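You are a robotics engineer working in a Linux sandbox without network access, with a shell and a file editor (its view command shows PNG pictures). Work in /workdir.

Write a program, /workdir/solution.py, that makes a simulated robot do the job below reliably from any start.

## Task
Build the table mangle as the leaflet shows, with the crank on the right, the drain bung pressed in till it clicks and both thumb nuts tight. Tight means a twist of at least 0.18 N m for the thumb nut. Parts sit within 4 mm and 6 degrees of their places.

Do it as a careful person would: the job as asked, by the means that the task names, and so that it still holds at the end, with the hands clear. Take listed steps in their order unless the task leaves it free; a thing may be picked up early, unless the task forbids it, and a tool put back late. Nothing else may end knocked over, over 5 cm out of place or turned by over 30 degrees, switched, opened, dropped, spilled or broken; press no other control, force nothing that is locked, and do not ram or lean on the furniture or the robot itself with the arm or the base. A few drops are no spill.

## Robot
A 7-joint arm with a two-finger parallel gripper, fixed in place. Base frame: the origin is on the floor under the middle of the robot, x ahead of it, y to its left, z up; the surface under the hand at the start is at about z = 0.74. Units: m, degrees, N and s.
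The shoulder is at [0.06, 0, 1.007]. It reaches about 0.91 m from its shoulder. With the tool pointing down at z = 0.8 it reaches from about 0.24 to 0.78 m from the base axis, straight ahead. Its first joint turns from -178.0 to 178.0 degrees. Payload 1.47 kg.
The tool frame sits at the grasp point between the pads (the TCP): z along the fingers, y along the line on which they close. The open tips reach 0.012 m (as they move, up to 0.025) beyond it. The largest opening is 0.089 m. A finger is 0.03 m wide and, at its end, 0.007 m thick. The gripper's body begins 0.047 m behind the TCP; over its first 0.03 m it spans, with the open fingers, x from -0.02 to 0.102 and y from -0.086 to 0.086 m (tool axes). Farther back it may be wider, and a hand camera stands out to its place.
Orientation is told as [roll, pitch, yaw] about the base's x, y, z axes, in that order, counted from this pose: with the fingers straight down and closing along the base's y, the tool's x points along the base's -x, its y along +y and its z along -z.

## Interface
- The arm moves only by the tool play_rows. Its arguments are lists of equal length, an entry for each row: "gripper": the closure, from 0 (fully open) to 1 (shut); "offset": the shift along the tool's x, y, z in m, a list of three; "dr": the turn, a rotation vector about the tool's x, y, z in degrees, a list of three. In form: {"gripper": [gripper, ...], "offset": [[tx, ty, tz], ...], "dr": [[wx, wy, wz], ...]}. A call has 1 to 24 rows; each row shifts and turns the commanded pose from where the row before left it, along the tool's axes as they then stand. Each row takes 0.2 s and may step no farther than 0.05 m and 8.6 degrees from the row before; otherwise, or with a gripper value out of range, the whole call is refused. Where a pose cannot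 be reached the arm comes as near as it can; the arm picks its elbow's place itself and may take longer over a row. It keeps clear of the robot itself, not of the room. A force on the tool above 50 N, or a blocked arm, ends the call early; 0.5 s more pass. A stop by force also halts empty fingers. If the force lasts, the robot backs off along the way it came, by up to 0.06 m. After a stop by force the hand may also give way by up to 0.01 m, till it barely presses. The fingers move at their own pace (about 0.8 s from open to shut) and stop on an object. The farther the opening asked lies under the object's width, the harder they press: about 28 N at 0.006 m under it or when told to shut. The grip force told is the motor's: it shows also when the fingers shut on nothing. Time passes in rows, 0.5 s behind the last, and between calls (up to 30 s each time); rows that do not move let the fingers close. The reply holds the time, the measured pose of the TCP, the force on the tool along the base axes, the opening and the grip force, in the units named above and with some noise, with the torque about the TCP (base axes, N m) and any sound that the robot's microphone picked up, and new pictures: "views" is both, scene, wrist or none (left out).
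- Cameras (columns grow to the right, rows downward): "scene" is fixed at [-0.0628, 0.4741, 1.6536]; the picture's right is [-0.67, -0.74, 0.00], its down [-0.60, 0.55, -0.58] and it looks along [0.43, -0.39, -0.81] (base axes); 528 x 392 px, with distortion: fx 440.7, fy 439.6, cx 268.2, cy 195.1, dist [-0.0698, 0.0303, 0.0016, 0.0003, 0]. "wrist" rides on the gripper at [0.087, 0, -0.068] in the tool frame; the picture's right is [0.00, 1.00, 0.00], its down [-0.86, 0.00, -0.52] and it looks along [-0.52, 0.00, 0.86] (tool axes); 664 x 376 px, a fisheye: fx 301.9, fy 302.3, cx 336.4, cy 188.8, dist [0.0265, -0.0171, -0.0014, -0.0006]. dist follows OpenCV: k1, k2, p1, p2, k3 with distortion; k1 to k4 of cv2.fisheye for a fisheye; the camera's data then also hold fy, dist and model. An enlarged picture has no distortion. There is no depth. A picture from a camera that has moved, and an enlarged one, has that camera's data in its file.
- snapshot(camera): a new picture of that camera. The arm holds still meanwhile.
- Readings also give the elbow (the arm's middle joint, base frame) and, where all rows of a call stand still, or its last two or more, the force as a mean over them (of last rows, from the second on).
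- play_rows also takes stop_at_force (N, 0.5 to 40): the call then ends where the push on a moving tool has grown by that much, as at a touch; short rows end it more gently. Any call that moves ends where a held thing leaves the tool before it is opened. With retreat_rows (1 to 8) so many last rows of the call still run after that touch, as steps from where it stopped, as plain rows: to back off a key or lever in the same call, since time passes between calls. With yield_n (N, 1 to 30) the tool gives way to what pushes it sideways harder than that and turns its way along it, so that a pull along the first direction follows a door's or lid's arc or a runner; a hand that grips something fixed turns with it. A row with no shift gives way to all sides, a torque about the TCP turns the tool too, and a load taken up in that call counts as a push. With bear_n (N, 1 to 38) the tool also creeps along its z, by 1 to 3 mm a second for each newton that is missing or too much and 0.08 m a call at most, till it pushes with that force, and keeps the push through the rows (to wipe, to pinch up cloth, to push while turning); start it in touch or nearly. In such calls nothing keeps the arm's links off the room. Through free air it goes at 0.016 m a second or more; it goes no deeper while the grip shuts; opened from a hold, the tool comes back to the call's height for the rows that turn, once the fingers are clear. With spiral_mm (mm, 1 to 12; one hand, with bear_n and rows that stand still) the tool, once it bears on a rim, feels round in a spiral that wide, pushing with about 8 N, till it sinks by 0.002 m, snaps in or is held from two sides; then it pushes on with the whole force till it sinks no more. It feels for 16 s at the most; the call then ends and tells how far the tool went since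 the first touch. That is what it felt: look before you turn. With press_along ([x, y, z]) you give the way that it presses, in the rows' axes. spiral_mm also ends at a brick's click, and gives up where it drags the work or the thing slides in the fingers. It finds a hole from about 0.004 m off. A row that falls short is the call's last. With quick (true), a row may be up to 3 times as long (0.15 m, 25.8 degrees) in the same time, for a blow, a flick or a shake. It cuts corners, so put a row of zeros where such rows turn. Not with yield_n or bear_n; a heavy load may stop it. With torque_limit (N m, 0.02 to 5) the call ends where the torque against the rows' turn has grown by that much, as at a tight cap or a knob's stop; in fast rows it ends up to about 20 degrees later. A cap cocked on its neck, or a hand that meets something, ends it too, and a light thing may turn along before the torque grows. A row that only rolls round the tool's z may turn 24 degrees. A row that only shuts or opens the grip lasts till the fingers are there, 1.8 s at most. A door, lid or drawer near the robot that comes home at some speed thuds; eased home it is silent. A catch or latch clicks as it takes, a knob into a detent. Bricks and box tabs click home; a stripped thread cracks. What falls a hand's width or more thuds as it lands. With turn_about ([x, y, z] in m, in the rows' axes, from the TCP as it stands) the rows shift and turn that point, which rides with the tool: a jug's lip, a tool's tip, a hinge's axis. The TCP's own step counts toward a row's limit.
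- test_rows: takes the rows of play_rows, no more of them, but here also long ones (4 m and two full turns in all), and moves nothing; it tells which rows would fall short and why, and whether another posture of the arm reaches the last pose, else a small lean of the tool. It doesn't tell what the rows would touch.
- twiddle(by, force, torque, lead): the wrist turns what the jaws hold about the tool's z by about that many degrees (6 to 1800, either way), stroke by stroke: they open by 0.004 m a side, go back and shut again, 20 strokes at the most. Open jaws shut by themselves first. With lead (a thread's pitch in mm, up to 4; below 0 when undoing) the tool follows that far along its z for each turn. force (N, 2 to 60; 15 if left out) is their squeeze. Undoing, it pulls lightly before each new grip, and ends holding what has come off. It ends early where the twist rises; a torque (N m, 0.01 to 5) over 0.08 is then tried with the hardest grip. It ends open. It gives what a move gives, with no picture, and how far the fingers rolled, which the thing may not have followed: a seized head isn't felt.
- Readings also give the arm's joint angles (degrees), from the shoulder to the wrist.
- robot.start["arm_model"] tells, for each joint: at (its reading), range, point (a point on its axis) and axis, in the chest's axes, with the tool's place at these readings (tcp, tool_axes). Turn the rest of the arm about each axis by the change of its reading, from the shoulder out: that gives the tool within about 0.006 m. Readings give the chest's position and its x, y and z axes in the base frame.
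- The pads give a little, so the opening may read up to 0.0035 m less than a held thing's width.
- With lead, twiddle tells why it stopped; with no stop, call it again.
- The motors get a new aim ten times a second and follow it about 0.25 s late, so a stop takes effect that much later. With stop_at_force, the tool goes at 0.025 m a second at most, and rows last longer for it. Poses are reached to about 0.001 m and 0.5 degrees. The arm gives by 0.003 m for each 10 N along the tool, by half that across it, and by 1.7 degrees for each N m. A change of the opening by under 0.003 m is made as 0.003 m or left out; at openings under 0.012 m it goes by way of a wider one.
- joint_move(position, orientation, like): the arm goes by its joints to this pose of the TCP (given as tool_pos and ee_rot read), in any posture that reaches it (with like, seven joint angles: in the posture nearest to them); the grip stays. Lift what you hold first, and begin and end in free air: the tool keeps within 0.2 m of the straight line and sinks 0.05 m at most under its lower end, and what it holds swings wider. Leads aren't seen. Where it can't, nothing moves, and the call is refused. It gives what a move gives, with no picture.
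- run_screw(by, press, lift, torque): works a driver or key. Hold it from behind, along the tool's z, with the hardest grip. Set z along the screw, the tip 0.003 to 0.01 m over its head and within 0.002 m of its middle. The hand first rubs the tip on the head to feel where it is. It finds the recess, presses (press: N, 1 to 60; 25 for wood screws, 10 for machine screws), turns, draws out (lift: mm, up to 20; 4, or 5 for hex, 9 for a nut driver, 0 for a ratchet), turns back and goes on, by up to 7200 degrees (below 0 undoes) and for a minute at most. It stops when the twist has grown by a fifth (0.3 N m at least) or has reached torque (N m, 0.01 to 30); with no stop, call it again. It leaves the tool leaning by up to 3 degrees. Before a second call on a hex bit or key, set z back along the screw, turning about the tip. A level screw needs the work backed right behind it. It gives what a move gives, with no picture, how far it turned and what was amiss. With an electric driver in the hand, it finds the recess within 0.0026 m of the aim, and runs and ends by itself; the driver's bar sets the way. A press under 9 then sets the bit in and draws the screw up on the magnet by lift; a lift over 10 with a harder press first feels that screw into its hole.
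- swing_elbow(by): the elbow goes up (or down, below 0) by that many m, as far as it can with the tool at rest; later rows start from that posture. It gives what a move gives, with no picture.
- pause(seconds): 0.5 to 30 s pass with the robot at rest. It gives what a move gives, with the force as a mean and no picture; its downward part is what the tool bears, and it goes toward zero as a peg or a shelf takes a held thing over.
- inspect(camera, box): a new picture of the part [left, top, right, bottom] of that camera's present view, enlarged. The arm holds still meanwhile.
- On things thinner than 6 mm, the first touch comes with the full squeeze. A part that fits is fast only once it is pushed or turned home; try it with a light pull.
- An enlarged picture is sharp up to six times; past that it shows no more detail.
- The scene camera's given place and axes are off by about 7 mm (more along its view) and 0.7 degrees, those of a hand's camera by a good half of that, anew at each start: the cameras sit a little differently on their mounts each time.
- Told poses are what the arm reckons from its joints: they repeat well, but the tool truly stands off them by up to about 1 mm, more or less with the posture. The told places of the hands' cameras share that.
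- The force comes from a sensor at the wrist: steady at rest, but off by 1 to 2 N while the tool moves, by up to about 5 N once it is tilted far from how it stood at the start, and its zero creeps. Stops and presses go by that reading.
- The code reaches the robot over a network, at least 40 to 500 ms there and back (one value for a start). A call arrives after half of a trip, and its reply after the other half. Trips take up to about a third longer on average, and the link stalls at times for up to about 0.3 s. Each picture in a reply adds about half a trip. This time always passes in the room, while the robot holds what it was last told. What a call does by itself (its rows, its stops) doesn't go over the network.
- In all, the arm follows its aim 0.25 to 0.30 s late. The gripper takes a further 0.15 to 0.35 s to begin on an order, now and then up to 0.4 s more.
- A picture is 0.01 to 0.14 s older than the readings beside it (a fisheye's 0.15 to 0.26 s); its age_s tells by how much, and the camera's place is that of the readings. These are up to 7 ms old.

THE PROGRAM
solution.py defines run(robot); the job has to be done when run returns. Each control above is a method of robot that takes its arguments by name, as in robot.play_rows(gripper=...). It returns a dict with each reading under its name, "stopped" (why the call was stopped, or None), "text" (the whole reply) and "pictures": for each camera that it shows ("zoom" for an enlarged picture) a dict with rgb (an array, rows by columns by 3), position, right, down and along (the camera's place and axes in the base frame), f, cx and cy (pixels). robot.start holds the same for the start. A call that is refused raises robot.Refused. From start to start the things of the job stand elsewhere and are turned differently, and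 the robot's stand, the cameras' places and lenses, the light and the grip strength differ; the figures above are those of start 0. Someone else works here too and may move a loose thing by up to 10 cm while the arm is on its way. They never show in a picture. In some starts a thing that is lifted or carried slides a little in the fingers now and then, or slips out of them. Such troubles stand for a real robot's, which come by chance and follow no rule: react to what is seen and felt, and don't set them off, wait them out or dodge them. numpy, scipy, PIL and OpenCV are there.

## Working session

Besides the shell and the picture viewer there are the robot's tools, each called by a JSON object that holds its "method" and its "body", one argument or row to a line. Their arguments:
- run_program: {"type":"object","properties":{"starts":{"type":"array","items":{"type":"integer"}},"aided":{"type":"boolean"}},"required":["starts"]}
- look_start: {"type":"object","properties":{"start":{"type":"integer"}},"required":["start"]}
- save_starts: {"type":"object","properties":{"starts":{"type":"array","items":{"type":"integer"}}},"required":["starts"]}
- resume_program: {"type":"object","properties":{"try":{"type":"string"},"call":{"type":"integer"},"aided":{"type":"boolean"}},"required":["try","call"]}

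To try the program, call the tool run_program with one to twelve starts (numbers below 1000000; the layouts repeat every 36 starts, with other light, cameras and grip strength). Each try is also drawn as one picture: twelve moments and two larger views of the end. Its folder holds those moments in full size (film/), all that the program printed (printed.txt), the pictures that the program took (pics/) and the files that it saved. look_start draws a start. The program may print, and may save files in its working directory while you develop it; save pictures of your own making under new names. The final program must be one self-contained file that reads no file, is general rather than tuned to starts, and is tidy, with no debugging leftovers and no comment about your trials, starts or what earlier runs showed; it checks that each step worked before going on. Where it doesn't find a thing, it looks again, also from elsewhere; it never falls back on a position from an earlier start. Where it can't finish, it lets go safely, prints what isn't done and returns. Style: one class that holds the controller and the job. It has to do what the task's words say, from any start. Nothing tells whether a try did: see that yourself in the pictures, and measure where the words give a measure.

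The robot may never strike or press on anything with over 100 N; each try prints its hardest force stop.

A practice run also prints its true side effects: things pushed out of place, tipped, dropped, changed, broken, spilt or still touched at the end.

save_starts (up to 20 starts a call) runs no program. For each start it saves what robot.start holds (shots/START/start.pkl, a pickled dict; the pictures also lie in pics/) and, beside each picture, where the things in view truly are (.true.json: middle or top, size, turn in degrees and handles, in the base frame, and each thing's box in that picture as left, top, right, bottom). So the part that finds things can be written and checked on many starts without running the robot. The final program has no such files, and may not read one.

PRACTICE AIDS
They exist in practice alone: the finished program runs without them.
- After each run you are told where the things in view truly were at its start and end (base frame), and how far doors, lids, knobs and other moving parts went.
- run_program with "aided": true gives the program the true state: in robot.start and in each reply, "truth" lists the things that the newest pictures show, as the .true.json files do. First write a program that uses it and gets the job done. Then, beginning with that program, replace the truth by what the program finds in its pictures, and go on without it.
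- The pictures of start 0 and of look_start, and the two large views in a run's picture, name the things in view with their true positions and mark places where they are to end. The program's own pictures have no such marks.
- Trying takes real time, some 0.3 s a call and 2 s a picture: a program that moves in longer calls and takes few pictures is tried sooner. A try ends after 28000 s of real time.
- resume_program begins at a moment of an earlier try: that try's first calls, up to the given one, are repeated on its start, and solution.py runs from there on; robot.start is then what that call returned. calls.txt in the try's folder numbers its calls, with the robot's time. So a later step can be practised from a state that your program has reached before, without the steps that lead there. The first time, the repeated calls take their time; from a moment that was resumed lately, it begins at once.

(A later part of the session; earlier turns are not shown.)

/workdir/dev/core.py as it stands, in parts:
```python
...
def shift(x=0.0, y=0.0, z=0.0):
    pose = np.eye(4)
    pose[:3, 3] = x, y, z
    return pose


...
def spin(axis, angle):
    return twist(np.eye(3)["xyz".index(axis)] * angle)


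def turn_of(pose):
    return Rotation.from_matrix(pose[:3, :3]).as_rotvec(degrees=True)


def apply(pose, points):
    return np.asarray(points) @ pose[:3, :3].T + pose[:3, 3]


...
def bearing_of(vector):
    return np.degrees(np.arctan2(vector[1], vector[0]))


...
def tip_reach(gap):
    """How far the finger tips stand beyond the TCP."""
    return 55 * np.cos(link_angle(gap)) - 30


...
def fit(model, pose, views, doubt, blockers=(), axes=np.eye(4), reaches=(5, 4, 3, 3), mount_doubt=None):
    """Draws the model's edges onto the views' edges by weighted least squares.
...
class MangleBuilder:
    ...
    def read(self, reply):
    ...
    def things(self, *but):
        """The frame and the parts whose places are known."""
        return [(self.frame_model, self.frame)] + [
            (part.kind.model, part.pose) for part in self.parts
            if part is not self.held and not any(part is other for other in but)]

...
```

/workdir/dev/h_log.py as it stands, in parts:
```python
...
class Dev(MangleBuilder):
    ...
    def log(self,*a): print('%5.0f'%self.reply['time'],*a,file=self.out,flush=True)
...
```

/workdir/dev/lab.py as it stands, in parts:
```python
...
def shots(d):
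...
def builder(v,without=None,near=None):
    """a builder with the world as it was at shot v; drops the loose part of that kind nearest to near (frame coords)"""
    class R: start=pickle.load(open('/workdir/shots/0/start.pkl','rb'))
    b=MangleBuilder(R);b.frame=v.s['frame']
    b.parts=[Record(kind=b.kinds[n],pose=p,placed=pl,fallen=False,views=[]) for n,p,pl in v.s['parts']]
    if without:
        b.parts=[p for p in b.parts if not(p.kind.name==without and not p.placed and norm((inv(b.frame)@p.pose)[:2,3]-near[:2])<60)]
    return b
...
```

{"method": "run_program", "body": {
  "starts": [51,52,53,54,55,56,57,58]
}}

```text
start 51: the program ran to its end; ended at 1078 s after 390 calls; force stops 0; side effects: none; picture: runs/037_start51/film.png
truly, at the start (base frame, m): drip pan middle [0.113, 0.495, 0.759], turned -45.0 degrees; crank roller middle [0.488, 0.104, 0.771], turned 45.0 degrees; plain roller middle [0.212, 0.566, 0.776], turned 45.0 degrees; bronze bearing middle [0.513, 0.23, 0.762], turned -45.0 degrees; pressure block middle [0.576, 0.122, 0.765], turned -166.0 degrees; pressure spring middle [0.776, 0.199, 0.76], turned 179.0 degrees; bronze bearing middle [0.619, 0.27, 0.762], turned -62.0 degrees; pressure block middle [0.583, 0.239, 0.765], turned 130.0 degrees; pressure spring middle [0.607, 0.178, 0.76], turned -131.0 degrees; top bar middle [0.265, 0.626, 0.763], turned -45.0 degrees; splash guard middle [0.675, 0.265, 0.779], turned -45.0 degrees; thumb nut middle [0.647, 0.195, 0.757], turned -45.0 degrees; thumb nut middle [0.709, 0.161, 0.757], turned 43.0 degrees; drain bung middle [0.236, 0.305, 0.757], turned 114.0 degrees; orange t-shirt middle [-0.004, 0.74, 0.777], its own corners (two of the hem, then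 the upper outer ends) [[0.055, 0.687, 0.746], [-0.002, 0.733, 0.746], [0.031, 0.845, 0.746], [-0.02, 0.647, 0.746]], the middle of its top edge [-0.047, 0.816, 0.75], 20% lying open; dryer basket middle [0.005, 0.745, 0.785], turned 45.0 degrees
truly, at the end (base frame, m): drip pan middle [0.376, 0.347, 0.773], turned -45.0 degrees; crank roller middle [0.391, 0.326, 0.803], turned -135.0 degrees; plain roller middle [0.376, 0.346, 0.861], turned 45.0 degrees; bronze bearing middle [0.449, 0.272, 0.812], turned -45.0 degrees; pressure block middle [0.449, 0.273, 0.889], turned 135.0 degrees; pressure spring middle [0.449, 0.273, 0.907], turned -160.0 degrees; bronze bearing middle [0.3, 0.421, 0.812], turned -45.0 degrees; pressure block middle [0.301, 0.421, 0.889], turned 135.0 degrees; pressure spring middle [0.302, 0.421, 0.907], turned -76.0 degrees; top bar middle [0.375, 0.346, 0.926], turned -45.0 degrees; splash guard middle [0.416, 0.387, 0.793], turned -45.0 degrees; thumb nut middle [0.286, 0.406, 0.94], turned -54.0 degrees; thumb nut middle [0.464, 0.287, 0.94], turned 17.0 degrees; drain bung middle [0.395, 0.288, 0.776], turned 63.0 degrees; mangle frame middle [0.378, 0.349, 0.846], turned -45.0 degrees; mangle board middle [0.389, 0.361, 0.751], turned -45.0 degrees
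The mangle is built.

start 52: the program ran to its end; ended at 1489 s after 520 calls; force stops 0; side effects: none; picture: runs/037_start52/film.png
truly, at the start (base frame, m): drip pan middle [0.28, 0.32, 0.759], turned -90.0 degrees; crank roller middle [0.269, -0.222, 0.771], turned 0.0 degrees; plain roller middle [0.4, 0.3, 0.776], turned 0.0 degrees; bronze bearing middle [0.48, -0.133, 0.762], turned -1.0 degrees; pressure block middle [0.375, -0.27, 0.765], turned -90.0 degrees; pressure spring middle [0.377, -0.122, 0.76], turned 50.0 degrees; bronze bearing middle [0.375, -0.21, 0.762], turned -90.0 degrees; pressure block middle [0.375, -0.33, 0.765], turned -90.0 degrees; pressure spring middle [0.337, -0.29, 0.76], turned 16.0 degrees; top bar middle [0.48, 0.305, 0.763], turned -90.0 degrees; splash guard middle [0.515, -0.24, 0.779], turned -90.0 degrees; thumb nut middle [0.445, -0.233, 0.757], turned 88.0 degrees; thumb nut middle [0.445, -0.33, 0.757], turned -90.0 degrees; drain bung middle [0.241, 0.051, 0.757], turned 120.0 degrees; mangle frame middle [0.364, 0.03, 0.846], turned -90.0 degrees; mangle leaflet middle [0.625, 0.03, 0.883], turned -90.0 degrees
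truly, at the end (base frame, m): drip pan middle [0.361, 0.029, 0.773], turned -90.0 degrees; crank roller middle [0.36, 0.004, 0.803], turned 180.0 degrees; plain roller middle [0.36, 0.028, 0.862], turned -180.0 degrees; bronze bearing middle [0.36, -0.075, 0.812], turned 90.0 degrees; pressure block middle [0.36, -0.075, 0.889], turned -90.0 degrees; pressure spring middle [0.361, -0.075, 0.907], turned 115.0 degrees; bronze bearing middle [0.36, 0.135, 0.812], turned -90.0 degrees; pressure block middle [0.36, 0.135, 0.889], turned -90.0 degrees; pressure spring middle [0.359, 0.136, 0.907], turned 67.0 degrees; top bar middle [0.359, 0.03, 0.926], turned -90.0 degrees; splash guard middle [0.418, 0.031, 0.793], turned -90.0 degrees; thumb nut middle [0.381, -0.075, 0.94], turned 70.0 degrees; thumb nut middle [0.339, 0.135, 0.94], turned -99.0 degrees; drain bung middle [0.333, -0.026, 0.776], turned 87.0 degrees; mangle frame middle [0.364, 0.03, 0.846], turned -90.0 degrees; mangle board middle [0.38, 0.03, 0.751], turned -90.0 degrees
The mangle is built.

start 53: the program ran to its end; ended at 1250 s after 487 calls; force stops 0; side effects: none; picture: runs/037_start53/film.png
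truly, at the start (base frame, m): drip pan middle [0.113, 0.424, 0.759], turned -45.0 degrees; crank roller middle [0.488, 0.034, 0.771], turned 45.0 degrees; plain roller middle [0.212, 0.495, 0.776], turned 45.0 degrees; bronze bearing middle [0.513, 0.159, 0.762], turned -45.0 degrees; pressure block middle [0.597, 0.074, 0.765], turned -45.0 degrees; pressure spring middle [0.532, 0.205, 0.76], turned 9.0 degrees; bronze bearing middle [0.568, 0.151, 0.762], turned 31.0 degrees; pressure block middle [0.64, 0.032, 0.765], turned -45.0 degrees; pressure spring middle [0.605, 0.166, 0.76], turned -45.0 degrees; top bar middle [0.265, 0.555, 0.763], turned -45.0 degrees; splash guard middle [0.675, 0.195, 0.779], turned -45.0 degrees; thumb nut middle [0.641, 0.102, 0.757], turned 125.0 degrees; thumb nut middle [0.713, 0.106, 0.757], turned 60.0 degrees; drain bung middle [0.283, 0.216, 0.757], turned 138.0 degrees; mangle frame middle [0.378, 0.279, 0.846], turned -45.0 degrees; mangle board middle [0.389, 0.29, 0.751], turned -45.0 degrees
truly, at the end (base frame, m): drip pan middle [0.376, 0.276, 0.773], turned -44.0 degrees; crank roller middle [0.392, 0.256, 0.803], turned -135.0 degrees; plain roller middle [0.375, 0.275, 0.862], turned 45.0 degrees; bronze bearing middle [0.449, 0.201, 0.812], turned -45.0 degrees; pressure block middle [0.449, 0.202, 0.889], turned -45.0 degrees; pressure spring middle [0.45, 0.203, 0.907], turned 75.0 degrees; bronze bearing middle [0.301, 0.35, 0.812], turned 135.0 degrees; pressure block middle [0.301, 0.35, 0.889], turned -45.0 degrees; pressure spring middle [0.301, 0.351, 0.907], turned -7.0 degrees; top bar middle [0.375, 0.277, 0.926], turned -45.0 degrees; splash guard middle [0.416, 0.316, 0.793], turned -45.0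 degrees; thumb nut middle [0.286, 0.336, 0.94], turned 106.0 degrees; thumb nut middle [0.464, 0.216, 0.94], turned 48.0 degrees; drain bung middle [0.396, 0.217, 0.776], turned 65.0 degrees; mangle frame middle [0.378, 0.279, 0.846], turned -45.0 degrees; mangle board middle [0.389, 0.29, 0.751], turned -45.0 degrees
The mangle is built.

start 54: the program ran to its end; ended at 1274 s after 459 calls; force stops 0; side effects: none; picture: runs/037_start54/film.png
truly, at the start (base frame, m): drip pan middle [0.28, 0.27, 0.759], turned -90.0 degrees; crank roller middle [0.269, -0.272, 0.771], turned 0.0 degrees; plain roller middle [0.4, 0.25, 0.776], turned 0.0 degrees; bronze bearing middle [0.375, -0.2, 0.762], turned -90.0 degrees; pressure block middle [0.368, -0.303, 0.765], turned 81.0 degrees; pressure spring middle [0.416, -0.18, 0.76], turned -143.0 degrees; bronze bearing middle [0.375, -0.26, 0.762], turned -90.0 degrees; pressure block middle [0.375, -0.38, 0.765], turned -90.0 degrees; pressure spring middle [0.422, -0.269, 0.76], turned 43.0 degrees; top bar middle [0.491, 0.242, 0.763], turned 84.0 degrees; splash guard middle [0.515, -0.29, 0.779], turned -90.0 degrees; thumb nut middle [0.478, -0.257, 0.757], turned 115.0 degrees; thumb nut middle [0.467, -0.378, 0.757], turned 24.0 degrees; drain bung middle [0.255, 0.107, 0.757], turned 144.0 degrees; mangle frame middle [0.364, -0.02, 0.846], turned -90.0 degrees; mangle board middle [0.38, -0.02, 0.751], turned -90.0 degrees
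truly, at the end (base frame, m): drip pan middle [0.361, -0.021, 0.773], turned -90.0 degrees; crank roller middle [0.357, -0.046, 0.803], turned 180.0 degrees; plain roller middle [0.36, -0.022, 0.861], turned 0.0 degrees; bronze bearing middle [0.36, -0.125, 0.812], turned -90.0 degrees; pressure block middle [0.36, 0.085, 0.889], turned 90.0 degrees; pressure spring middle [0.361, -0.125, 0.907], turned 126.0 degrees; bronze bearing middle [0.36, 0.085, 0.812], turned -90.0 degrees; pressure block middle [0.36, -0.125, 0.889], turned -90.0 degrees; pressure spring middle [0.36, 0.085, 0.907], turned 91.0 degrees; top bar middle [0.36, -0.02, 0.926], turned 90.0 degrees; splash guard middle [0.418, -0.019, 0.793], turned -90.0 degrees; thumb nut middle [0.38, -0.125, 0.94], turned 92.0 degrees; thumb nut middle [0.34, 0.085, 0.94], turned 0.0 degrees; drain bung middle [0.333, -0.076, 0.776], turned 41.0 degrees; mangle frame middle [0.364, -0.02, 0.846], turned -90.0 degrees; mangle board middle [0.38, -0.02, 0.751], turned -90.0 degrees
The mangle is built.

start 55: the program ran to its end; ended at 1200 s after 459 calls; force stops 0; side effects: none; picture: runs/037_start55/film.png
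truly, at the start (base frame, m): drip pan middle [0.372, 0.192, 0.759], turned 85.0 degrees; crank roller middle [0.369, -0.322, 0.771], turned 0.0 degrees; plain roller middle [0.5, 0.2, 0.776], turned 0.0 degrees; bronze bearing middle [0.448, -0.244, 0.762], turned 96.0 degrees; pressure block middle [0.475, -0.37, 0.765], turned -90.0 degrees; pressure spring middle [0.545, -0.25, 0.76], turned -90.0 degrees; bronze bearing middle [0.483, -0.424, 0.762], turned -23.0 degrees; pressure block middle [0.575, -0.377, 0.765], turned 178.0 degrees; pressure spring middle [0.591, -0.312, 0.76], turned -6.0 degrees; top bar middle [0.58, 0.205, 0.763], turned -90.0 degrees; splash guard middle [0.615, -0.34, 0.779], turned -90.0 degrees; thumb nut middle [0.542, -0.301, 0.757], turned 5.0 degrees; thumb nut middle [0.545, -0.43, 0.757], turned -90.0 degrees; drain bung middle [0.342, 0.08, 0.757], turned 84.0 degrees; mangle frame middle [0.464, -0.07, 0.846], turned -90.0 degrees; mangle board middle [0.48, -0.07, 0.751], turned -90.0 degrees
truly, at the end (base frame, m): drip pan middle [0.461, -0.07, 0.773], turned -90.0 degrees; crank roller middle [0.46, -0.096, 0.803], turned 180.0 degrees; plain roller middle [0.46, -0.07, 0.862], turned -180.0 degrees; bronze bearing middle [0.46, -0.175, 0.812], turned -90.0 degrees; pressure block middle [0.46, 0.035, 0.889], turned -90.0 degrees; pressure spring middle [0.459, 0.034, 0.907], turned -117.0 degrees; bronze bearing middle [0.461, 0.035, 0.812], turned 90.0 degrees; pressure block middle [0.46, -0.175, 0.889], turned -90.0 degrees; pressure spring middle [0.46, -0.175, 0.907], turned 2.0 degrees; top bar middle [0.46, -0.069, 0.926], turned -90.0 degrees; splash guard middle [0.518, -0.07, 0.793], turned -90.0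 degrees; thumb nut middle [0.44, 0.035, 0.94], turned -33.0 degrees; thumb nut middle [0.481, -0.175, 0.94], turned -106.0 degrees; drain bung middle [0.433, -0.125, 0.776], turned 41.0 degrees; mangle frame middle [0.464, -0.07, 0.846], turned -90.0 degrees; mangle board middle [0.48, -0.07, 0.751], turned -90.0 degrees
The mangle is built.

start 56: the program ran to its end; ended at 1052 s after 398 calls; force stops 0; side effects: none; picture: runs/037_start56/film.png
truly, at the start (base frame, m): drip pan middle [0.33, 0.32, 0.759], turned -90.0 degrees; crank roller middle [0.319, -0.222, 0.771], turned 0.0 degrees; plain roller middle [0.45, 0.3, 0.776], turned 0.0 degrees; bronze bearing middle [0.426, -0.169, 0.762], turned 81.0 degrees; pressure block middle [0.425, -0.27, 0.765], turned -90.0 degrees; pressure spring middle [0.541, -0.359, 0.76], turned 162.0 degrees; bronze bearing middle [0.425, -0.21, 0.762], turned -90.0 degrees; pressure block middle [0.425, -0.33, 0.765], turned -90.0 degrees; pressure spring middle [0.477, -0.195, 0.76], turned -138.0 degrees; top bar middle [0.53, 0.305, 0.763], turned -90.0 degrees; splash guard middle [0.565, -0.24, 0.779], turned -90.0 degrees; thumb nut middle [0.47, -0.241, 0.757], turned 89.0 degrees; thumb nut middle [0.495, -0.33, 0.757], turned -90.0 degrees; drain bung middle [0.304, 0.1, 0.757], turned 137.0 degrees; mangle frame middle [0.414, 0.03, 0.846], turned -90.0 degrees; mangle board middle [0.43, 0.03, 0.751], turned -90.0 degrees
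truly, at the end (base frame, m): drip pan middle [0.411, 0.03, 0.773], turned -90.0 degrees; crank roller middle [0.409, 0.004, 0.803], turned 180.0 degrees; plain roller middle [0.41, 0.029, 0.861], turned 0.0 degrees; bronze bearing middle [0.411, 0.135, 0.812], turned 90.0 degrees; pressure block middle [0.41, -0.075, 0.889], turned -90.0 degrees; pressure spring middle [0.412, 0.134, 0.907], turned -135.0 degrees; bronze bearing middle [0.41, -0.075, 0.812], turned -90.0 degrees; pressure block middle [0.41, 0.135, 0.889], turned -90.0 degrees; pressure spring middle [0.411, -0.075, 0.907], turned 169.0 degrees; top bar middle [0.409, 0.029, 0.926], turned -90.0 degrees; splash guard middle [0.469, 0.031, 0.793], turned -90.0 degrees; thumb nut middle [0.39, 0.135, 0.94], turned 69.0 degrees; thumb nut middle [0.431, -0.075, 0.94], turned -101.0 degrees; drain bung middle [0.383, -0.025, 0.776], turned 18.0 degrees; mangle frame middle [0.414, 0.03, 0.846], turned -90.0 degrees; mangle board middle [0.43, 0.03, 0.751], turned -90.0 degrees
The mangle is built.

start 57: the program ran to its end; ended at 1322 s after 470 calls; force stops 0; side effects: none; picture: runs/037_start57/film.png
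truly, at the start (base frame, m): drip pan middle [0.059, 0.535, 0.759], turned -34.0 degrees; crank roller middle [0.418, 0.175, 0.771], turned 45.0 degrees; plain roller middle [0.141, 0.636, 0.776], turned 45.0 degrees; bronze bearing middle [0.474, 0.324, 0.762], turned -61.0 degrees; pressure block middle [0.504, 0.204, 0.765], turned 145.0 degrees; pressure spring middle [0.525, 0.364, 0.76], turned -76.0 degrees; bronze bearing middle [0.541, 0.162, 0.762], turned 133.0 degrees; pressure block middle [0.548, 0.305, 0.765], turned -30.0 degrees; pressure spring middle [0.566, 0.34, 0.76], turned -45.0 degrees; top bar middle [0.194, 0.697, 0.763], turned -45.0 degrees; splash guard middle [0.605, 0.336, 0.779], turned -45.0 degrees; thumb nut middle [0.576, 0.265, 0.757], turned -45.0 degrees; thumb nut middle [0.637, 0.237, 0.757], turned -120.0 degrees; drain bung middle [0.143, 0.382, 0.757], turned 119.0 degrees; mangle frame middle [0.307, 0.42, 0.846], turned -45.0 degrees; mangle board middle [0.318, 0.431, 0.751], turned -45.0 degrees
truly, at the end (base frame, m): drip pan middle [0.305, 0.418, 0.773], turned -45.0 degrees; crank roller middle [0.322, 0.397, 0.803], turned -135.0 degrees; plain roller middle [0.304, 0.417, 0.862], turned 45.0 degrees; bronze bearing middle [0.23, 0.492, 0.812], turned -45.0 degrees; pressure block middle [0.23, 0.492, 0.889], turned 135.0 degrees; bronze bearing middle [0.378, 0.343, 0.812], turned 135.0 degrees; pressure block middle [0.378, 0.343, 0.889], turned -45.0 degrees; top bar middle [0.304, 0.418, 0.926], turned -45.0 degrees; splash guard middle [0.345, 0.463, 0.807], turned -43.0 degrees; thumb nut middle [0.393, 0.358, 0.94], turned -62.0 degrees; thumb nut middle [0.215, 0.477, 0.94], turned -138.0 degrees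; drain bung middle [0.324, 0.359, 0.776], turned 62.0 degrees; mangle frame middle [0.307, 0.42, 0.846], turned -45.0 degrees; mangle board middle [0.318, 0.431, 0.751], turned -45.0 degrees
The mangle is built.

start 58: the program ran to its end; ended at 1150 s after 427 calls; force stops 0; side effects: none; picture: runs/037_start58/film.png
truly, at the start (base frame, m): drip pan middle [0.113, 0.566, 0.759], turned -45.0 degrees; crank roller middle [0.488, 0.175, 0.771], turned 45.0 degrees; plain roller middle [0.212, 0.636, 0.776], turned 45.0 degrees; bronze bearing middle [0.497, 0.309, 0.762], turned 158.0 degrees; pressure block middle [0.571, 0.291, 0.765], turned -55.0 degrees; pressure spring middle [0.524, 0.349, 0.76], turned -127.0 degrees; bronze bearing middle [0.633, 0.332, 0.762], turned 44.0 degrees; pressure block middle [0.64, 0.173, 0.765], turned -45.0 degrees; pressure spring middle [0.549, 0.255, 0.76], turned -136.0 degrees; top bar middle [0.265, 0.697, 0.763], turned -45.0 degrees; splash guard middle [0.675, 0.336, 0.779], turned -45.0 degrees; thumb nut middle [0.662, 0.283, 0.757], turned 54.0 degrees; thumb nut middle [0.689, 0.223, 0.757], turned -45.0 degrees; drain bung middle [0.275, 0.362, 0.757], turned -121.0 degrees
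truly, at the end (base frame, m): drip pan middle [0.375, 0.419, 0.773], turned -45.0 degrees; crank roller middle [0.392, 0.398, 0.803], turned -135.0 degrees; plain roller middle [0.375, 0.416, 0.862], turned 45.0 degrees; bronze bearing middle [0.301, 0.492, 0.812], turned -45.0 degrees; pressure block middle [0.3, 0.492, 0.889], turned -45.0 degrees; pressure spring middle [0.45, 0.343, 0.907], turned -12.0 degrees; bronze bearing middle [0.448, 0.343, 0.812], turned -45.0 degrees; pressure block middle [0.449, 0.343, 0.889], turned -45.0 degrees; pressure spring middle [0.301, 0.493, 0.907], turned -121.0 degrees; top bar middle [0.374, 0.418, 0.926], turned -45.0 degrees; splash guard middle [0.415, 0.458, 0.793], turned -45.0 degrees; thumb nut middle [0.463, 0.358, 0.94], turned 34.0 degrees; thumb nut middle [0.286, 0.477, 0.94], turned -58.0 degrees; drain bung middle [0.394, 0.36, 0.776], turned 64.0 degrees; mangle frame middle [0.377, 0.42, 0.846], turned -45.0 degrees; mangle board middle [0.389, 0.432, 0.751], turned -45.0 degrees
The mangle is built.
```

```bash
cd /workdir; for d in runs/037*; do echo "--- $d $(tail -1 $d/log.txt)"; grep 'SAY\|SLIP\|leant\|aside\|Error\|ROBOT [^hf]' $d/log.txt | grep -v "slipped out\|ROBOT stopped: the push\|ROBOT touch\|held thing left" | cut -c1-150 | head -12; done; sed -n '/== 13 /,$p' runs/037_start57/log.txt | cut -c1-220; cut -c1-150 /tmp/t18.txt
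```

```text
--- runs/037_start51  1078 mem 339 cpu 47
   98   move aside [-73.1 -140.7 8.0 | -53.9 77.8 53.9] -> ('[-47.0 124.9 8.5 | -127.0 0.7 127.0]', 'tool', '[-68.5 -128.5 29.0 | 148.0 102.5 0.0]') 1
  817    ROBOT stopped: the twist at the wrist rose to the torque asked for [-105.6 -20.8 209.1 | -178.1 -21.3 -1.0] [29.1, -0.8, 32.1, 119.4, -0.4, 6
 1013    ROBOT stopped: the twist at the wrist rose to the torque asked for [105.3 20.5 211.6 | 132.6 121.3 0.2] [17.8, 5.4, 18.4, 111.9, -2.3, 63.0, 
 1068 SAY The mangle is built. pic 77 call 385
--- runs/037_start52  1489 mem 339 cpu 65
  117   move aside [-27.5 -108.4 8.0 | 46.2 81.2 -46.2] -> ('[-334.6 -42.8 8.5 | 53.8 77.9 -53.8]', 'tool', '[-15.0 -116.1 30.9 | 43.6 -158.6 6.1]') 1
  184   move aside [-335.2 -43.4 8.5 | 84.2 -58.2 84.2] -> ('[-327.9 -42.2 8.5 | 62.3 -73.5 62.3]', 'tool', '[-330.6 -55.5 29.5 | 102.4 148.0 0.0]') 1
  190 SAY Trouble: the bung is not where it was. pic 23 call 81
  247   move aside [-249.3 -113.1 8.9 | -115.5 -22.0 -115.5] -> ('[-77.0 125.3 8.5 | 1.2 -90.0 1.2]', 'tool', '[-237.2 -108.3 29.9 | -33.6 176.8 -0.0]
  501   move aside [153.6 19.5 -0.8 | 0.0 0.0 14.5] -> ('[240.0 5.0 -0.9 | -0.0 0.0 54.5]', 'tool', '[160.2 21.2 30.1 | 174.9 22.3 -24.6]') 8.1s
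 1150    ROBOT stopped: the twist at the wrist rose to the torque asked for [-104.8 -20.4 211.7 | 178.6 21.7 -0.8] [10.4, -32.5, 13.3, 146.9, 8.4, 65.
 1364    ROBOT stopped: the twist at the wrist rose to the torque asked for [105.3 20.8 213.5 | 179.9 5.3 -0.2] [-49.0, -32.4, 31.2, 143.1, 17.8, 66.5
 1480 SAY The mangle is built. pic 107 call 515
--- runs/037_start53  1250 mem 339 cpu 56
  108   move aside [-22.3 -120.2 8.1 | -71.3 68.0 71.3] -> ('[-72.7 122.1 8.5 | -10.0 89.6 10.0]', 'tool', '[-22.9 -107.2 29.0 | 124.2 130.3 -0.0]') 0
  382   move aside [162.7 61.7 -1.0 | 0.0 0.0 1.8] -> ('[240.0 -25.0 -0.9 | 0.0 0.0 31.8]', 'tool', '[162.7 61.7 30.9 | 180.0 2.8 0.0]') 1.9s
  396 SAY Trouble: the fingers missed the spring. pic 40 call 210
  995    ROBOT stopped: the twist at the wrist rose to the torque asked for [-104.1 -21.2 209.5 | -169.2 -59.2 1.1] [23.9, -14.2, 29.8, 131.5, 8.9, 60
 1191    ROBOT stopped: the twist at the wrist rose to the torque asked for [105.0 19.8 211.9 | -94.9 -152.2 -0.8] [15.0, -2.4, 12.7, 120.8, 1.1, 60.8
 1242 SAY The mangle is built. pic 91 call 482
--- runs/037_start54  1274 mem 339 cpu 57
   99   move aside [-137.8 -97.4 8.3 | 28.5 86.7 -28.5] -> ('[-77.0 125.8 8.5 | 125.5 3.9 -125.5]', 'tool', '[-130.2 -103.1 29.0 | 53.9 163.7 -3.8]') 
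  330   move aside [162.0 56.5 -1.1 | 0.0 0.0 -14.9] -> ('[60.0 125.0 -0.9 | 0.0 0.0 -44.9]', 'tool', '[162.0 56.5 30.8 | 142.7 109.7 0.0]') 2.1s
  509 SAY Trouble: the block is not where it was. pic 48 call 241
 1016    ROBOT stopped: the twist at the wrist rose to the torque asked for [-105.2 -20.7 212.5 | -112.6 -139.6 -0.6] [10.5, -36.6, 5.5, 150.1, 3.7, 6
 1217    ROBOT stopped: the twist at the wrist rose to the torque asked for [105.2 20.1 212.6 | -151.9 96.2 0.5] [-68.8, -33.3, 41.2, 140.6, 23.4, 67.
 1265 SAY The mangle is built. pic 91 call 454
--- runs/037_start55  1200 mem 339 cpu 60
  108   move aside [-148.0 -103.9 8.3 | 73.5 66.4 -73.5] -> ('[-12.6 121.8 8.5 | -11.1 89.5 11.1]', 'tool', '[-149.3 -116.9 29.3 | 133.6 120.6 0.0]') 
  313   move aside [179.9 84.6 -0.5 | 0.0 0.0 -12.1] -> ('[240.0 5.0 -0.9 | -0.0 0.0 -12.1]', 'tool', '[179.9 84.6 31.4 | 177.8 28.0 0.0]') 1.4s
  515   move aside [305.9 115.0 0.7 | 0.0 0.0 87.6] -> ('[300.0 35.0 0.0 | 0.0 0.0 147.6]', 'tool', '[305.9 115.0 37.7 | 130.0 124.5 0.0]') 1.4s
  930    ROBOT stopped: the twist at the wrist rose to the torque asked for [-103.6 -20.3 211.9 | 179.2 -15.1 -0.0] [-9.5, -16.8, 13.8, 134.8, 4.6, 61
 1138    ROBOT stopped: the twist at the wrist rose to the torque asked for [105.8 20.5 212.2 | -168.9 -60.4 0.4] [-10.5, -2.5, -12.1, 120.9, 0.1, 61.
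 1193 SAY The mangle is built. pic 88 call 455
--- runs/037_start56  1052 mem 339 cpu 45
   95   move aside [-60.8 -115.7 7.9 | -102.6 39.8 102.6] -> ('[-77.1 126.7 8.5 | 123.3 8.2 -123.3]', 'tool', '[-70.4 -107.0 28.9 | 65.1 167.8 0.0]') 
  796    ROBOT stopped: the twist at the wrist rose to the torque asked for [-104.4 -19.7 211.6 | -164.5 -72.3 -0.3] [3.5, -22.8, 17.0, 139.5, 7.2, 62
  996    ROBOT stopped: the twist at the wrist rose to the torque asked for [105.1 20.3 208.9 | -179.0 -18.3 1.4] [-13.3, -16.7, 1.2, 135.6, 1.4, 61.3
 1045 SAY The mangle is built. pic 77 call 394
--- runs/037_start57  1322 mem 339 cpu 60
  106   move aside [-91.8 -151.8 8.2 | -57.6 76.0 57.6] -> ('[-326.5 -72.5 8.5 | 80.7 61.1 -80.7]', 'tool', '[-88.2 -139.3 29.2 | 143.5 108.7 0.0]') 0
  902    ROBOT stopped: the twist at the wrist rose to the torque asked for [-105.9 -21.0 213.7 | 151.6 96.1 0.5] [41.5, 7.8, 32.3, 109.6, -5.0, 64.4,
 1110    ROBOT stopped: the twist at the wrist rose to the torque asked for [104.8 20.7 213.9 | 179.5 10.0 0.5] [27.1, 4.3, 20.7, 112.9, -2.0, 63.3, 8
 1164 SAY Trouble: the guard is not in its place. pic 77 call 401
 1221   PRESS aside [0.8 63.0 30.3 | 0.2 -8.8 3.0] ('tool', '[75.4 68.5 129.2 | 127.3 127.3 0.0]') 0.0s
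 1234 SAY Trouble: the guard had to be pushed. pic 86 call 430
 1289   PRESS aside [1.5 61.6 29.5 | 0.1 -9.6 2.1] ('tool', '[75.2 65.9 129.1 | 127.3 127.3 0.0]') 0.0s
 1301 SAY Trouble: the guard had to be pushed. pic 95 call 459
 1314 SAY The mangle is built. pic 96 call 466
--- runs/037_start58  1150 mem 339 cpu 61
  222   move aside [243.7 121.5 -0.1 | 0.0 0.0 88.9] -> ('[30.0 -115.0 0.0 | 0.0 -0.0 28.9]', 'tool', '[243.7 121.5 33.4 | 128.5 126.1 0.0]') 1.7s
  310   move aside [153.8 56.9 -0.8 | 0.0 0.0 -18.4] -> ('[60.0 -115.0 -0.9 | -0.0 0.0 131.6]', 'tool', '[153.8 56.9 31.1 | -18.2 179.1 -0.0]') 3.1s
  896    ROBOT stopped: the twist at the wrist rose to the torque asked for [-104.0 -20.2 212.4 | 179.3 15.5 -0.9] [43.9, 12.1, 22.3, 104.0, -4.4, 64.
 1091    ROBOT stopped: the twist at the wrist rose to the torque asked for [105.6 20.8 212.5 | -113.6 -139.6 2.0] [22.6, 15.3, 20.9, 99.5, -5.0, 67.2
 1143 SAY The mangle is built. pic 81 call 423
 1113 == 13 fit_guard () call 374 real 1276
 1118   plan cost 3.9 lift 0.0 take [268.7 160.9 0.8 | 5.1 0.3 0.2] grip [0.0 0.0 59.7 | 180.0 0.0 0.0] 0.2s
 1128    sink 30.0 left 0.0 F [ 0.9 -0.4  0. ] 
 1132   picked pic 74 merit 0.85 firm 0.58 moved [0.7 -2.8 -0.4 | -2.4 0.1 -0.2] gap 4.8 F [ 0.7 -0.7 -0.5] grip 26.3
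 1139    hold guard pic 75 0.67 281 [ 0.   0.3 -0.2] [ 0.1 -0.   0.1]
 1139    frame 0.74 236 [0.9 -0.5 0.1 | 0.0 0.0 0.0]
 1152    hold guard pic 76 0.72 270 [0.  0.1 0.5] [ 0.1 -0.   0.1]
 1152    frame 0.79 211 [-0.2 0.0 0.1 | 0.0 0.0 0.1]
 1152    carried 21.1 s 362 mm top 55
 1164    frame 0.70 447 [-0.3 0.1 0.1 | 0.0 0.0 0.0]
 1164   seat guard pic 77 merit 0.17 sup 0.27 n 289 off 5.3 [1.6 53.0 12.8 | 0.3 0.1 0.6]
 1164 SAY Trouble: the guard is not in its place. pic 77 call 401
 1179    frame 0.53 612 [0.1 -0.0 0.1 | 0.0 0.0 0.0]
 1179   seat guard pic 78 merit 0.15 sup 0.24 n 290 off 5.3 [1.0 52.9 13.1 | 0.4 0.2 0.5]
 1198     match guard 1.33 sup 0.96 n 940 [1.6 62.7 29.1 | 0.2 -9.3 3.1] pics [79, 80, 81, 82]
 1198   stock () {'fallen': True} ['guard[1.6 62.7 29.1 | 0.2 -9.3 3.1]'] missing [] 2.0s
 1214   FORGET guard [1.6 62.7 29.1 | 0.2 -9.3 3.1] pic 85 merit 0.40 firm 0.55
 1214     match guard 1.26 sup 0.94 n 915 [0.8 63.0 30.3 | 0.2 -8.8 3.0] pics [83, 84, 85]
 1221   plan None 0.5s
 1221   PRESS aside [0.8 63.0 30.3 | 0.2 -8.8 3.0] ('tool', '[75.4 68.5 129.2 | 127.3 127.3 0.0]') 0.0s
 1221   FORGET guard [0.8 63.0 30.3 | 0.2 -8.8 3.0] pic 86 merit 1.19 firm 0.88
 1230    sink 12.5 left 1.5 F [ 1.4 -0.8  0.8] 
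 1234 SAY Trouble: the guard had to be pushed. pic 86 call 430
 1247    frame 0.55 603 [0.0 -0.1 0.2 | 0.0 0.0 0.0]
 1247   seat guard pic 87 merit 0.15 sup 0.25 n 288 off 3.8 [0.8 54.2 13.0 | 0.0 -0.0 -0.4]
 1266     match guard 1.38 sup 0.98 n 836 [1.9 61.2 28.6 | -0.1 -9.6 2.2] pics [88, 89, 90, 91]
 1266   stock () {'fallen': True} ['guard[1.9 61.2 28.6 | -0.1 -9.6 2.2]'] missing [] 1.9s
 1282   FORGET guard [1.9 61.2 28.6 | -0.1 -9.6 2.2] pic 94 merit 0.42 firm 0.58
 1282     match guard 1.31 sup 0.96 n 757 [1.5 61.6 29.5 | 0.1 -9.6 2.1] pics [92, 93, 94]
 1289   plan None 0.5s
 1289   PRESS aside [1.5 61.6 29.5 | 0.1 -9.6 2.1] ('tool', '[75.2 65.9 129.1 | 127.3 127.3 0.0]') 0.0s
 1289   FORGET guard [1.5 61.6 29.5 | 0.1 -9.6 2.1] pic 95 merit 1.35 firm 0.99
 1298    sink 13.0 left 1.4 F [ 0.7 -0.2  0.9] 
 1301 SAY Trouble: the guard had to be pushed. pic 95 call 459
 1314    frame 0.53 570 [-0.1 0.3 -0.1 | 0.0 0.0 0.0]
 1314   seat guard pic 96 merit 0.84 sup 0.77 n 289 off 1.8 [1.3 56.8 13.0 | 0.6 -0.1 -1.0]
 1314 SAY The mangle is built. pic 96 call 466
 1322 mem 339 cpu 60
029_start23 block OK  [[40.0, 100.0, 13.0]] 0.55* 0.19 0.18 0.15 0.09 0.14 0.20 0.09 -0.03 0.15 0.15 0.20 0.11 0.22 -0.01 0.26 125s
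029_start23 nut OK  [[-55.0, 78.0, 10.0]] 0.94* 4s
031_start24 bearing OK  [[108.0, 111.0, 13.0]] 0.94* 7s
031_start24 crank roller OK  [[76.0, 103.0, 23.0]] 0.70* 4s
031_start25 bung BAD [[-95.0, 108.0, 8.0]] 0.80 4s
031_start25 block OK  [[376.0, -14.0, 12.0]] 0.69* 8s
031_start25 block OK  [[318.0, -15.0, 13.0]] 0.65* 0.26 0.15 0.19 0.16 0.09 0.13 0.36 0.13 0.20 80s
031_start29 pan OK  [[-72.0, 136.0, 19.0]] 0.99* 3s
031_start29 bung OK  [[-86.0, -114.0, 8.0]] 0.67* 3s
031_start31 bearing OK  [[-188.0, 79.0, 35.0]] 0.76* 8s
033_start35 nut OK  [[-144.0, 114.0, 10.0]] 0.93* 7s
033_start37 spring OK  [[244.0, 3.0, 7.0]] 0.94* 3s
033_start45 crank roller OK  [[225.0, -104.0, 28.0]] 0.58* 0.56* 0.60* 0.07 11s
033_start45 crank roller OK  [[234.0, -61.0, 24.0]] 0.54* 0.49* 0.54* 0.22 10s
033_start45 bar OK  [[-148.0, 119.0, 11.0]] 1.09* 2s
034_start39 pan OK  [[-247.0, 97.0, 45.0]] 0.14 0.54 0.93* 6s
034_start39 bung OK  [[69.0, -28.0, 26.0]] 0.63* 3s
034_start39 bung OK  [[25.0, 20.0, 27.0]] 0.94* 3s
034_start39 block OK  [[362.0, 91.0, 16.0]] 0.68* 0.18 0.18 0.15 0.13 0.12 0.09 0.06 0.65* -0.03 0.21 0.17 0.06 79s
034_start39 spring OK  [[6.0, 97.0, 9.0]] 0.81* 4s
034_start40 block OK  [[163.0, 98.0, 18.0]] 0.58* 0.26 0.23 0.29 0.13 0.26 0.24 0.27 -0.05 0.43* 0.61 0.20 0.14 -0.06 -0.11 79s
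034_start40 spring OK  [[-85.0, 110.0, 9.0]] 1.14* 3s
034_start40 guard BAD []  1s
034_start41 block OK  [[347.0, -18.0, 11.0]] 0.61* 0.25 0.16 0.23 0.14 0.12 0.29 0.24 0.14 0.26 -0.04 0.10 59s
034_start44 block OK  [[153.0, 110.0, 13.0]] 0.64* 8s
034_start44 spring OK  [[-122.0, 89.0, 4.0]] 0.80* 4s
034_start46 bearing OK  [[-148.0, 74.0, 14.0]] 0.92* 9s
034_start46 crank roller OK  [[231.0, -35.0, 23.0]] 0.69* 4s
034_start47 spring OK  [[-131.0, 87.0, 5.0]] 0.70* 3s
034_start50 pan BAD [[-252.0, 2.0, 34.0]] 0.90 2s
```

```bash
cd /workdir; cat dev/show.py; python3 dev/show.py 037_start57 75r,76r,77,84,93,96 3 560
```

```text
# usage: show.py RUN n1,n2,... [cols] [size] [gamma]; a number with r after it is shown raw
exec(open('/workdir/dev/lab.py').read())
a=sys.argv;V=shots(int(a[1]) if a[1].isdigit() else a[1])
sheet([over(V[int(n.rstrip('r'))],float(a[5]) if len(a)>5 else 0.8,not n.endswith('r')) for n in a[2].split(',')],int(a[3]) if len(a)>3 else 3,int(a[4]) if len(a)>4 else 500)
```

View /tmp/a.png

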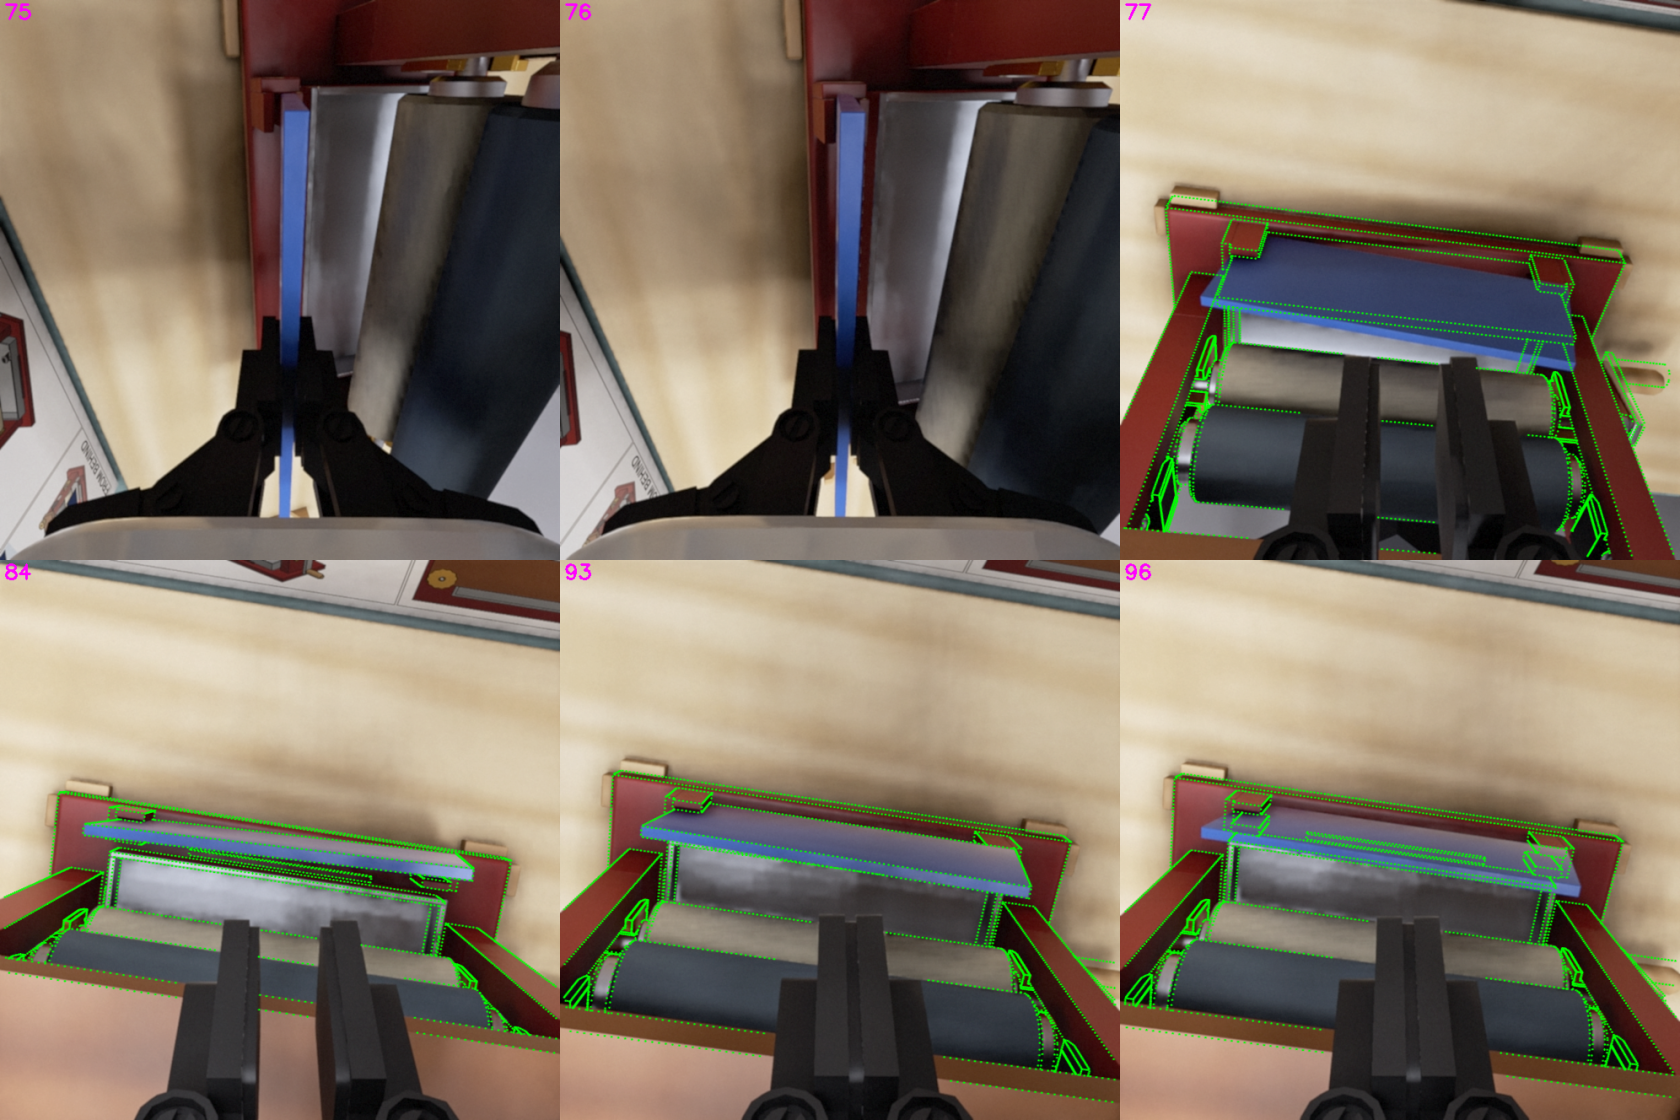

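```bash
cd /workdir; cat dev/lab.py | head -60; cat > /tmp/g.py <<'EOF'
exec(open('/workdir/dev/lab.py').read())
import re
for d in sorted(glob.glob('/workdir/runs/037*'))+['/workdir/runs/034_start40']:
    L=open(d+'/log.txt').read();V=shots(os.path.basename(d))
    for n in map(int,re.findall(r'hold guard pic (\d+)',L)):
        v=V[n];b=builder(v);k=b.kinds['guard'];tool=v.s['tool'];pose=tool@v.s['held'][1];bl=b.things()
        axes=shift(*apply(tool,[0,0,tip_reach(5)-6]))@spin('z',bearing_of(tool[:3,1])-90)
        f=fit(k.model,pose,[v],(0.3,0.5,1.5,0.3,3,0.3),bl,axes,(10,7,5,4,3))
        ends=apply(inv(b.frame)@f.pose,[(-85,0,0),(85,0,0)])
        print(d[-11:],n,'%.2f'%f.support,turn_of(inv(pose)@f.pose).round(1),ends.round(1).tolist(),'cam x %.0f'%(inv(b.frame)@v.pose)[0,3])
EOF
python3 /tmp/g.py
```

```text
import sys,time,pickle,json,glob,os
exec(''.join(open(f).read() for f in sorted(glob.glob('/workdir/src/[a-y]_*.py'))))
cv2.setNumThreads(1)
def pic(p):
    d=json.load(open(p+'.json'));d['rgb']=cv2.imread(p+'.png')[...,::-1].copy();v=view_of(d);v.told=v.pose;v.rgb=d['rgb'];return v
def survey(d):
    S=pickle.load(open(d+'/survey.pkl','rb'));V=[pic(f[:-4]) for f in sorted(glob.glob(d+'/pics/*zoom.png'))]
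    if len(V)>len(S['views']): del V[11]
    for v,s in zip(V,S['views']):
        v.pose=v.told@S['mount'];v.tool=s['tool'];v.gap=s.get('gap',88.8);v.fingers=[(fingers_model(round(max(v.gap,0))),v.tool)]
    return S,V
def draw(v,items,blockers=(),im=None,col=(0,255,0),gamma=1):
    if im is None: im=(255*(v.rgb[...,::-1]/255)**gamma).astype(np.uint8).copy()
    for m,T in items:
        P,_,_=outline(v,m,T,blockers,3000)
        for u in project(v,P): cv2.circle(im,tuple(int(round(a*16)) for a in u),10,col,-1,cv2.LINE_AA,4)
    return im
def sheet(ims,cols=3,size=None,path='/tmp/a.png',flip=False):
    if size: ims=[cv2.resize(i,(size,size),interpolation=cv2.INTER_AREA) for i in ims]
    if flip: ims=[i[::-1,::-1] for i in ims]
    while len(ims)%cols: ims.append(np.zeros_like(ims[0]))
    cv2.imwrite(path,np.vstack([np.hstack(ims[i:i+cols]) for i in range(0,len(ims),cols)]))
NAMES={'drip pan':'pan','crank roller':'crank roller','plain roller':'plain roller','bronze bearing':'bearing','pressure block':'block','pressure spring':'spring','top bar':'bar','splash guard':'guard','thumb nut':'nut','drain bung':'bung'}
def truth(n):
    t={(x['name'],tuple(x['centre'])):x for c in ('scene','wrist') for x in json.load(open(f'/workdir/shots/{n%36}/pics/000_{c}.true.json'))['things']}
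    return [dict(x,name=NAMES[x['name']],c=np.array(x['centre'])*1000) for x in t.values() if x['name'] in NAMES]
def runs(): return [(int(d.split('start')[1]),d) for d in sorted(glob.glob('/workdir/runs/01[01]_*'))]
def shots(d):
    d=glob.glob('/workdir/runs/%03d_*'%d)[0] if isinstance(d,int) else glob.glob('/workdir/runs/'+d)[0]
    S=pickle.load(open(d+'/shots.pkl','rb'));F=sorted(glob.glob(d+'/pics/*zoom.png'),key=lambda f:int(os.path.basename(f).split('_')[0]));F=F[len(F)-len(S):];V={}
    class Lazy(dict):
        def __missing__(self,n):
            s,f=next((s,f) for s,f in zip(S,F) if s['n']==n)
            v=pic(f[:-4]);v.pose=s['pose'];v.s=s;v.n=n;v.tool=s['tool'];v.fingers=[(fingers_model(round(max(s['gap'],0))),v.tool)];self[n]=v;return v
    V=Lazy();V.S=S
    return V
_K={}
def K():
    if not _K: _K.update(kit()); _K['frame']=model_of(frame_solids(),2)
    return _K
def over(v,gamma=0.8,lines=True):
    s=v.s;k=K();items=[(k['frame'],s['frame'])]+[(k[n].model,p) for n,p,_ in s['parts']]
    held=[(k[s['held'][0]].model,s['tool']@s['held'][1])] if s['held'] else []
    im=draw(v,[],gamma=gamma)
    if lines:
        for i,it in enumerate(items+held): im=draw(v,[it],[o for j,o in enumerate(items+held) if j!=i],im,(0,255,0) if i<len(items) else (0,255,255))
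    cv2.putText(im,str(s['n']),(5,22),0,0.8,(255,0,255),2);return im
def builder(v,without=None,near=None):
    """a builder with the world as it was at shot v; drops the loose part of that kind nearest to near (frame coords)"""
    class R: start=pickle.load(open('/workdir/shots/0/start.pkl','rb'))
    b=MangleBuilder(R);b.frame=v.s['frame']
    b.parts=[Record(kind=b.kinds[n],pose=p,placed=pl,fallen=False,views=[]) for n,p,pl in v.s['parts']]
    if without:
        b.parts=[p for p in b.parts if not(p.kind.name==without and not p.placed and norm((inv(b.frame)@p.pose)[:2,3]-near[:2])<60)]
    return b
def fmt(T): return '[%s | %s]'%(' '.join('%.1f'%x for x in T[:3,3]),' '.join('%.1f'%x for x in turn_of(T)))
037_start51 75 0.96 [ 0.2 -0.4  0. ] [[-83.3, 59.7, 54.3], [86.7, 60.4, 54.2]] cam x 90
037_start51 76 0.97 [-0.  -0.7  0. ] [[-83.0, 57.4, 33.7], [87.0, 57.4, 34.8]] cam x 90
037_start52 97 0.77 [ 0.1 -0.9 -0.1] [[-83.3, 60.7, 52.5], [86.7, 60.6, 55.4]] cam x 91
037_start52 98 0.80 [-0.4 -1.   0.1] [[-83.8, 56.6, 35.2], [86.2, 57.9, 36.0]] cam x 92
037_start52 99 0.73 [ 0.1 -1.1 -0.1] [[-84.1, 60.0, 52.2], [85.9, 60.9, 54.9]] cam x 91
037_start52 100 0.81 [-0.1 -0.8  0.1] [[-83.4, 57.5, 36.4], [86.6, 58.2, 38.3]] cam x 91
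037_start52 101 0.76 [-0.   0.  -0.1] [[-85.5, 59.7, 52.9], [84.5, 59.6, 53.9]] cam x 89
037_start52 102 0.73 [ 0.3 -1.4  0. ] [[-84.7, 59.3, 35.5], [85.3, 59.6, 39.2]] cam x 90
037_start52 103 0.74 [-0.  -0.1 -0. ] [[-84.7, 60.9, 52.3], [85.3, 60.6, 53.7]] cam x 90
037_start52 104 0.81 [ 0.1 -2.4  0. ] [[-83.4, 56.8, 33.9], [86.4, 58.3, 40.9]] cam x 90
037_start52 105 0.74 [ 0.1  0.  -0.1] [[-84.5, 60.5, 52.0], [85.5, 60.5, 53.3]] cam x 90
037_start52 106 0.86 [-0.1  0.1 -0. ] [[-82.9, 57.5, 32.8], [87.1, 57.3, 32.9]] cam x 92
037_start53 89 0.96 [ 0.2 -0.3  0.1] [[-84.5, 60.0, 53.2], [85.5, 60.8, 53.4]] cam x 95
037_start53 90 0.95 [-0.  -0.5 -0. ] [[-83.9, 57.5, 32.8], [86.1, 58.1, 34.6]] cam x 95
037_start54 89 0.72 [-0.1 -0.1 -0.1] [[-84.5, 59.6, 53.4], [85.5, 59.9, 53.0]] cam x 90
037_start54 90 0.79 [-0.2 -0.1  0.1] [[-84.7, 56.9, 33.4], [85.3, 57.5, 34.4]] cam x 88
037_start55 86 0.96 [ 0.1 -0.2 -0.1] [[-84.8, 60.5, 51.9], [85.2, 59.4, 52.4]] cam x 82
037_start55 87 0.96 [ 0.1 -0.4  0. ] [[-85.2, 57.5, 32.8], [84.8, 57.1, 33.8]] cam x 82
037_start56 75 0.91 [ 0.2 -0.3 -0.1] [[-83.7, 60.8, 53.6], [86.3, 59.9, 55.5]] cam x 86
037_start56 76 0.97 [-0.1 -0.2  0. ] [[-83.7, 58.0, 33.4], [86.2, 57.7, 34.8]] cam x 87
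037_start57 75 0.77 [ 0.2 -0.3 -0.1] [[-83.1, 60.1, 52.6], [86.9, 59.7, 54.2]] cam x 92
037_start57 76 0.80 [ 0.2 -0.5 -0.1] [[-83.1, 58.0, 33.1], [86.8, 58.3, 36.3]] cam x 91
037_start58 79 0.88 [-0.1  0.1  0. ] [[85.3, 59.3, 54.6], [-84.7, 59.3, 54.1]] cam x -87
037_start58 80 0.96 [ 0.  -0.2 -0. ] [[84.5, 57.3, 33.4], [-85.5, 57.4, 34.5]] cam x -87
034_start40 189 0.97 [-0.  -0.5 -0.1] [[-83.4, 61.1, 52.6], [86.5, 61.0, 55.0]] cam x 85
034_start40 190 0.95 [-0.1 -0.8  0. ] [[-83.5, 57.4, 34.3], [86.5, 58.1, 37.4]] cam x 85
```

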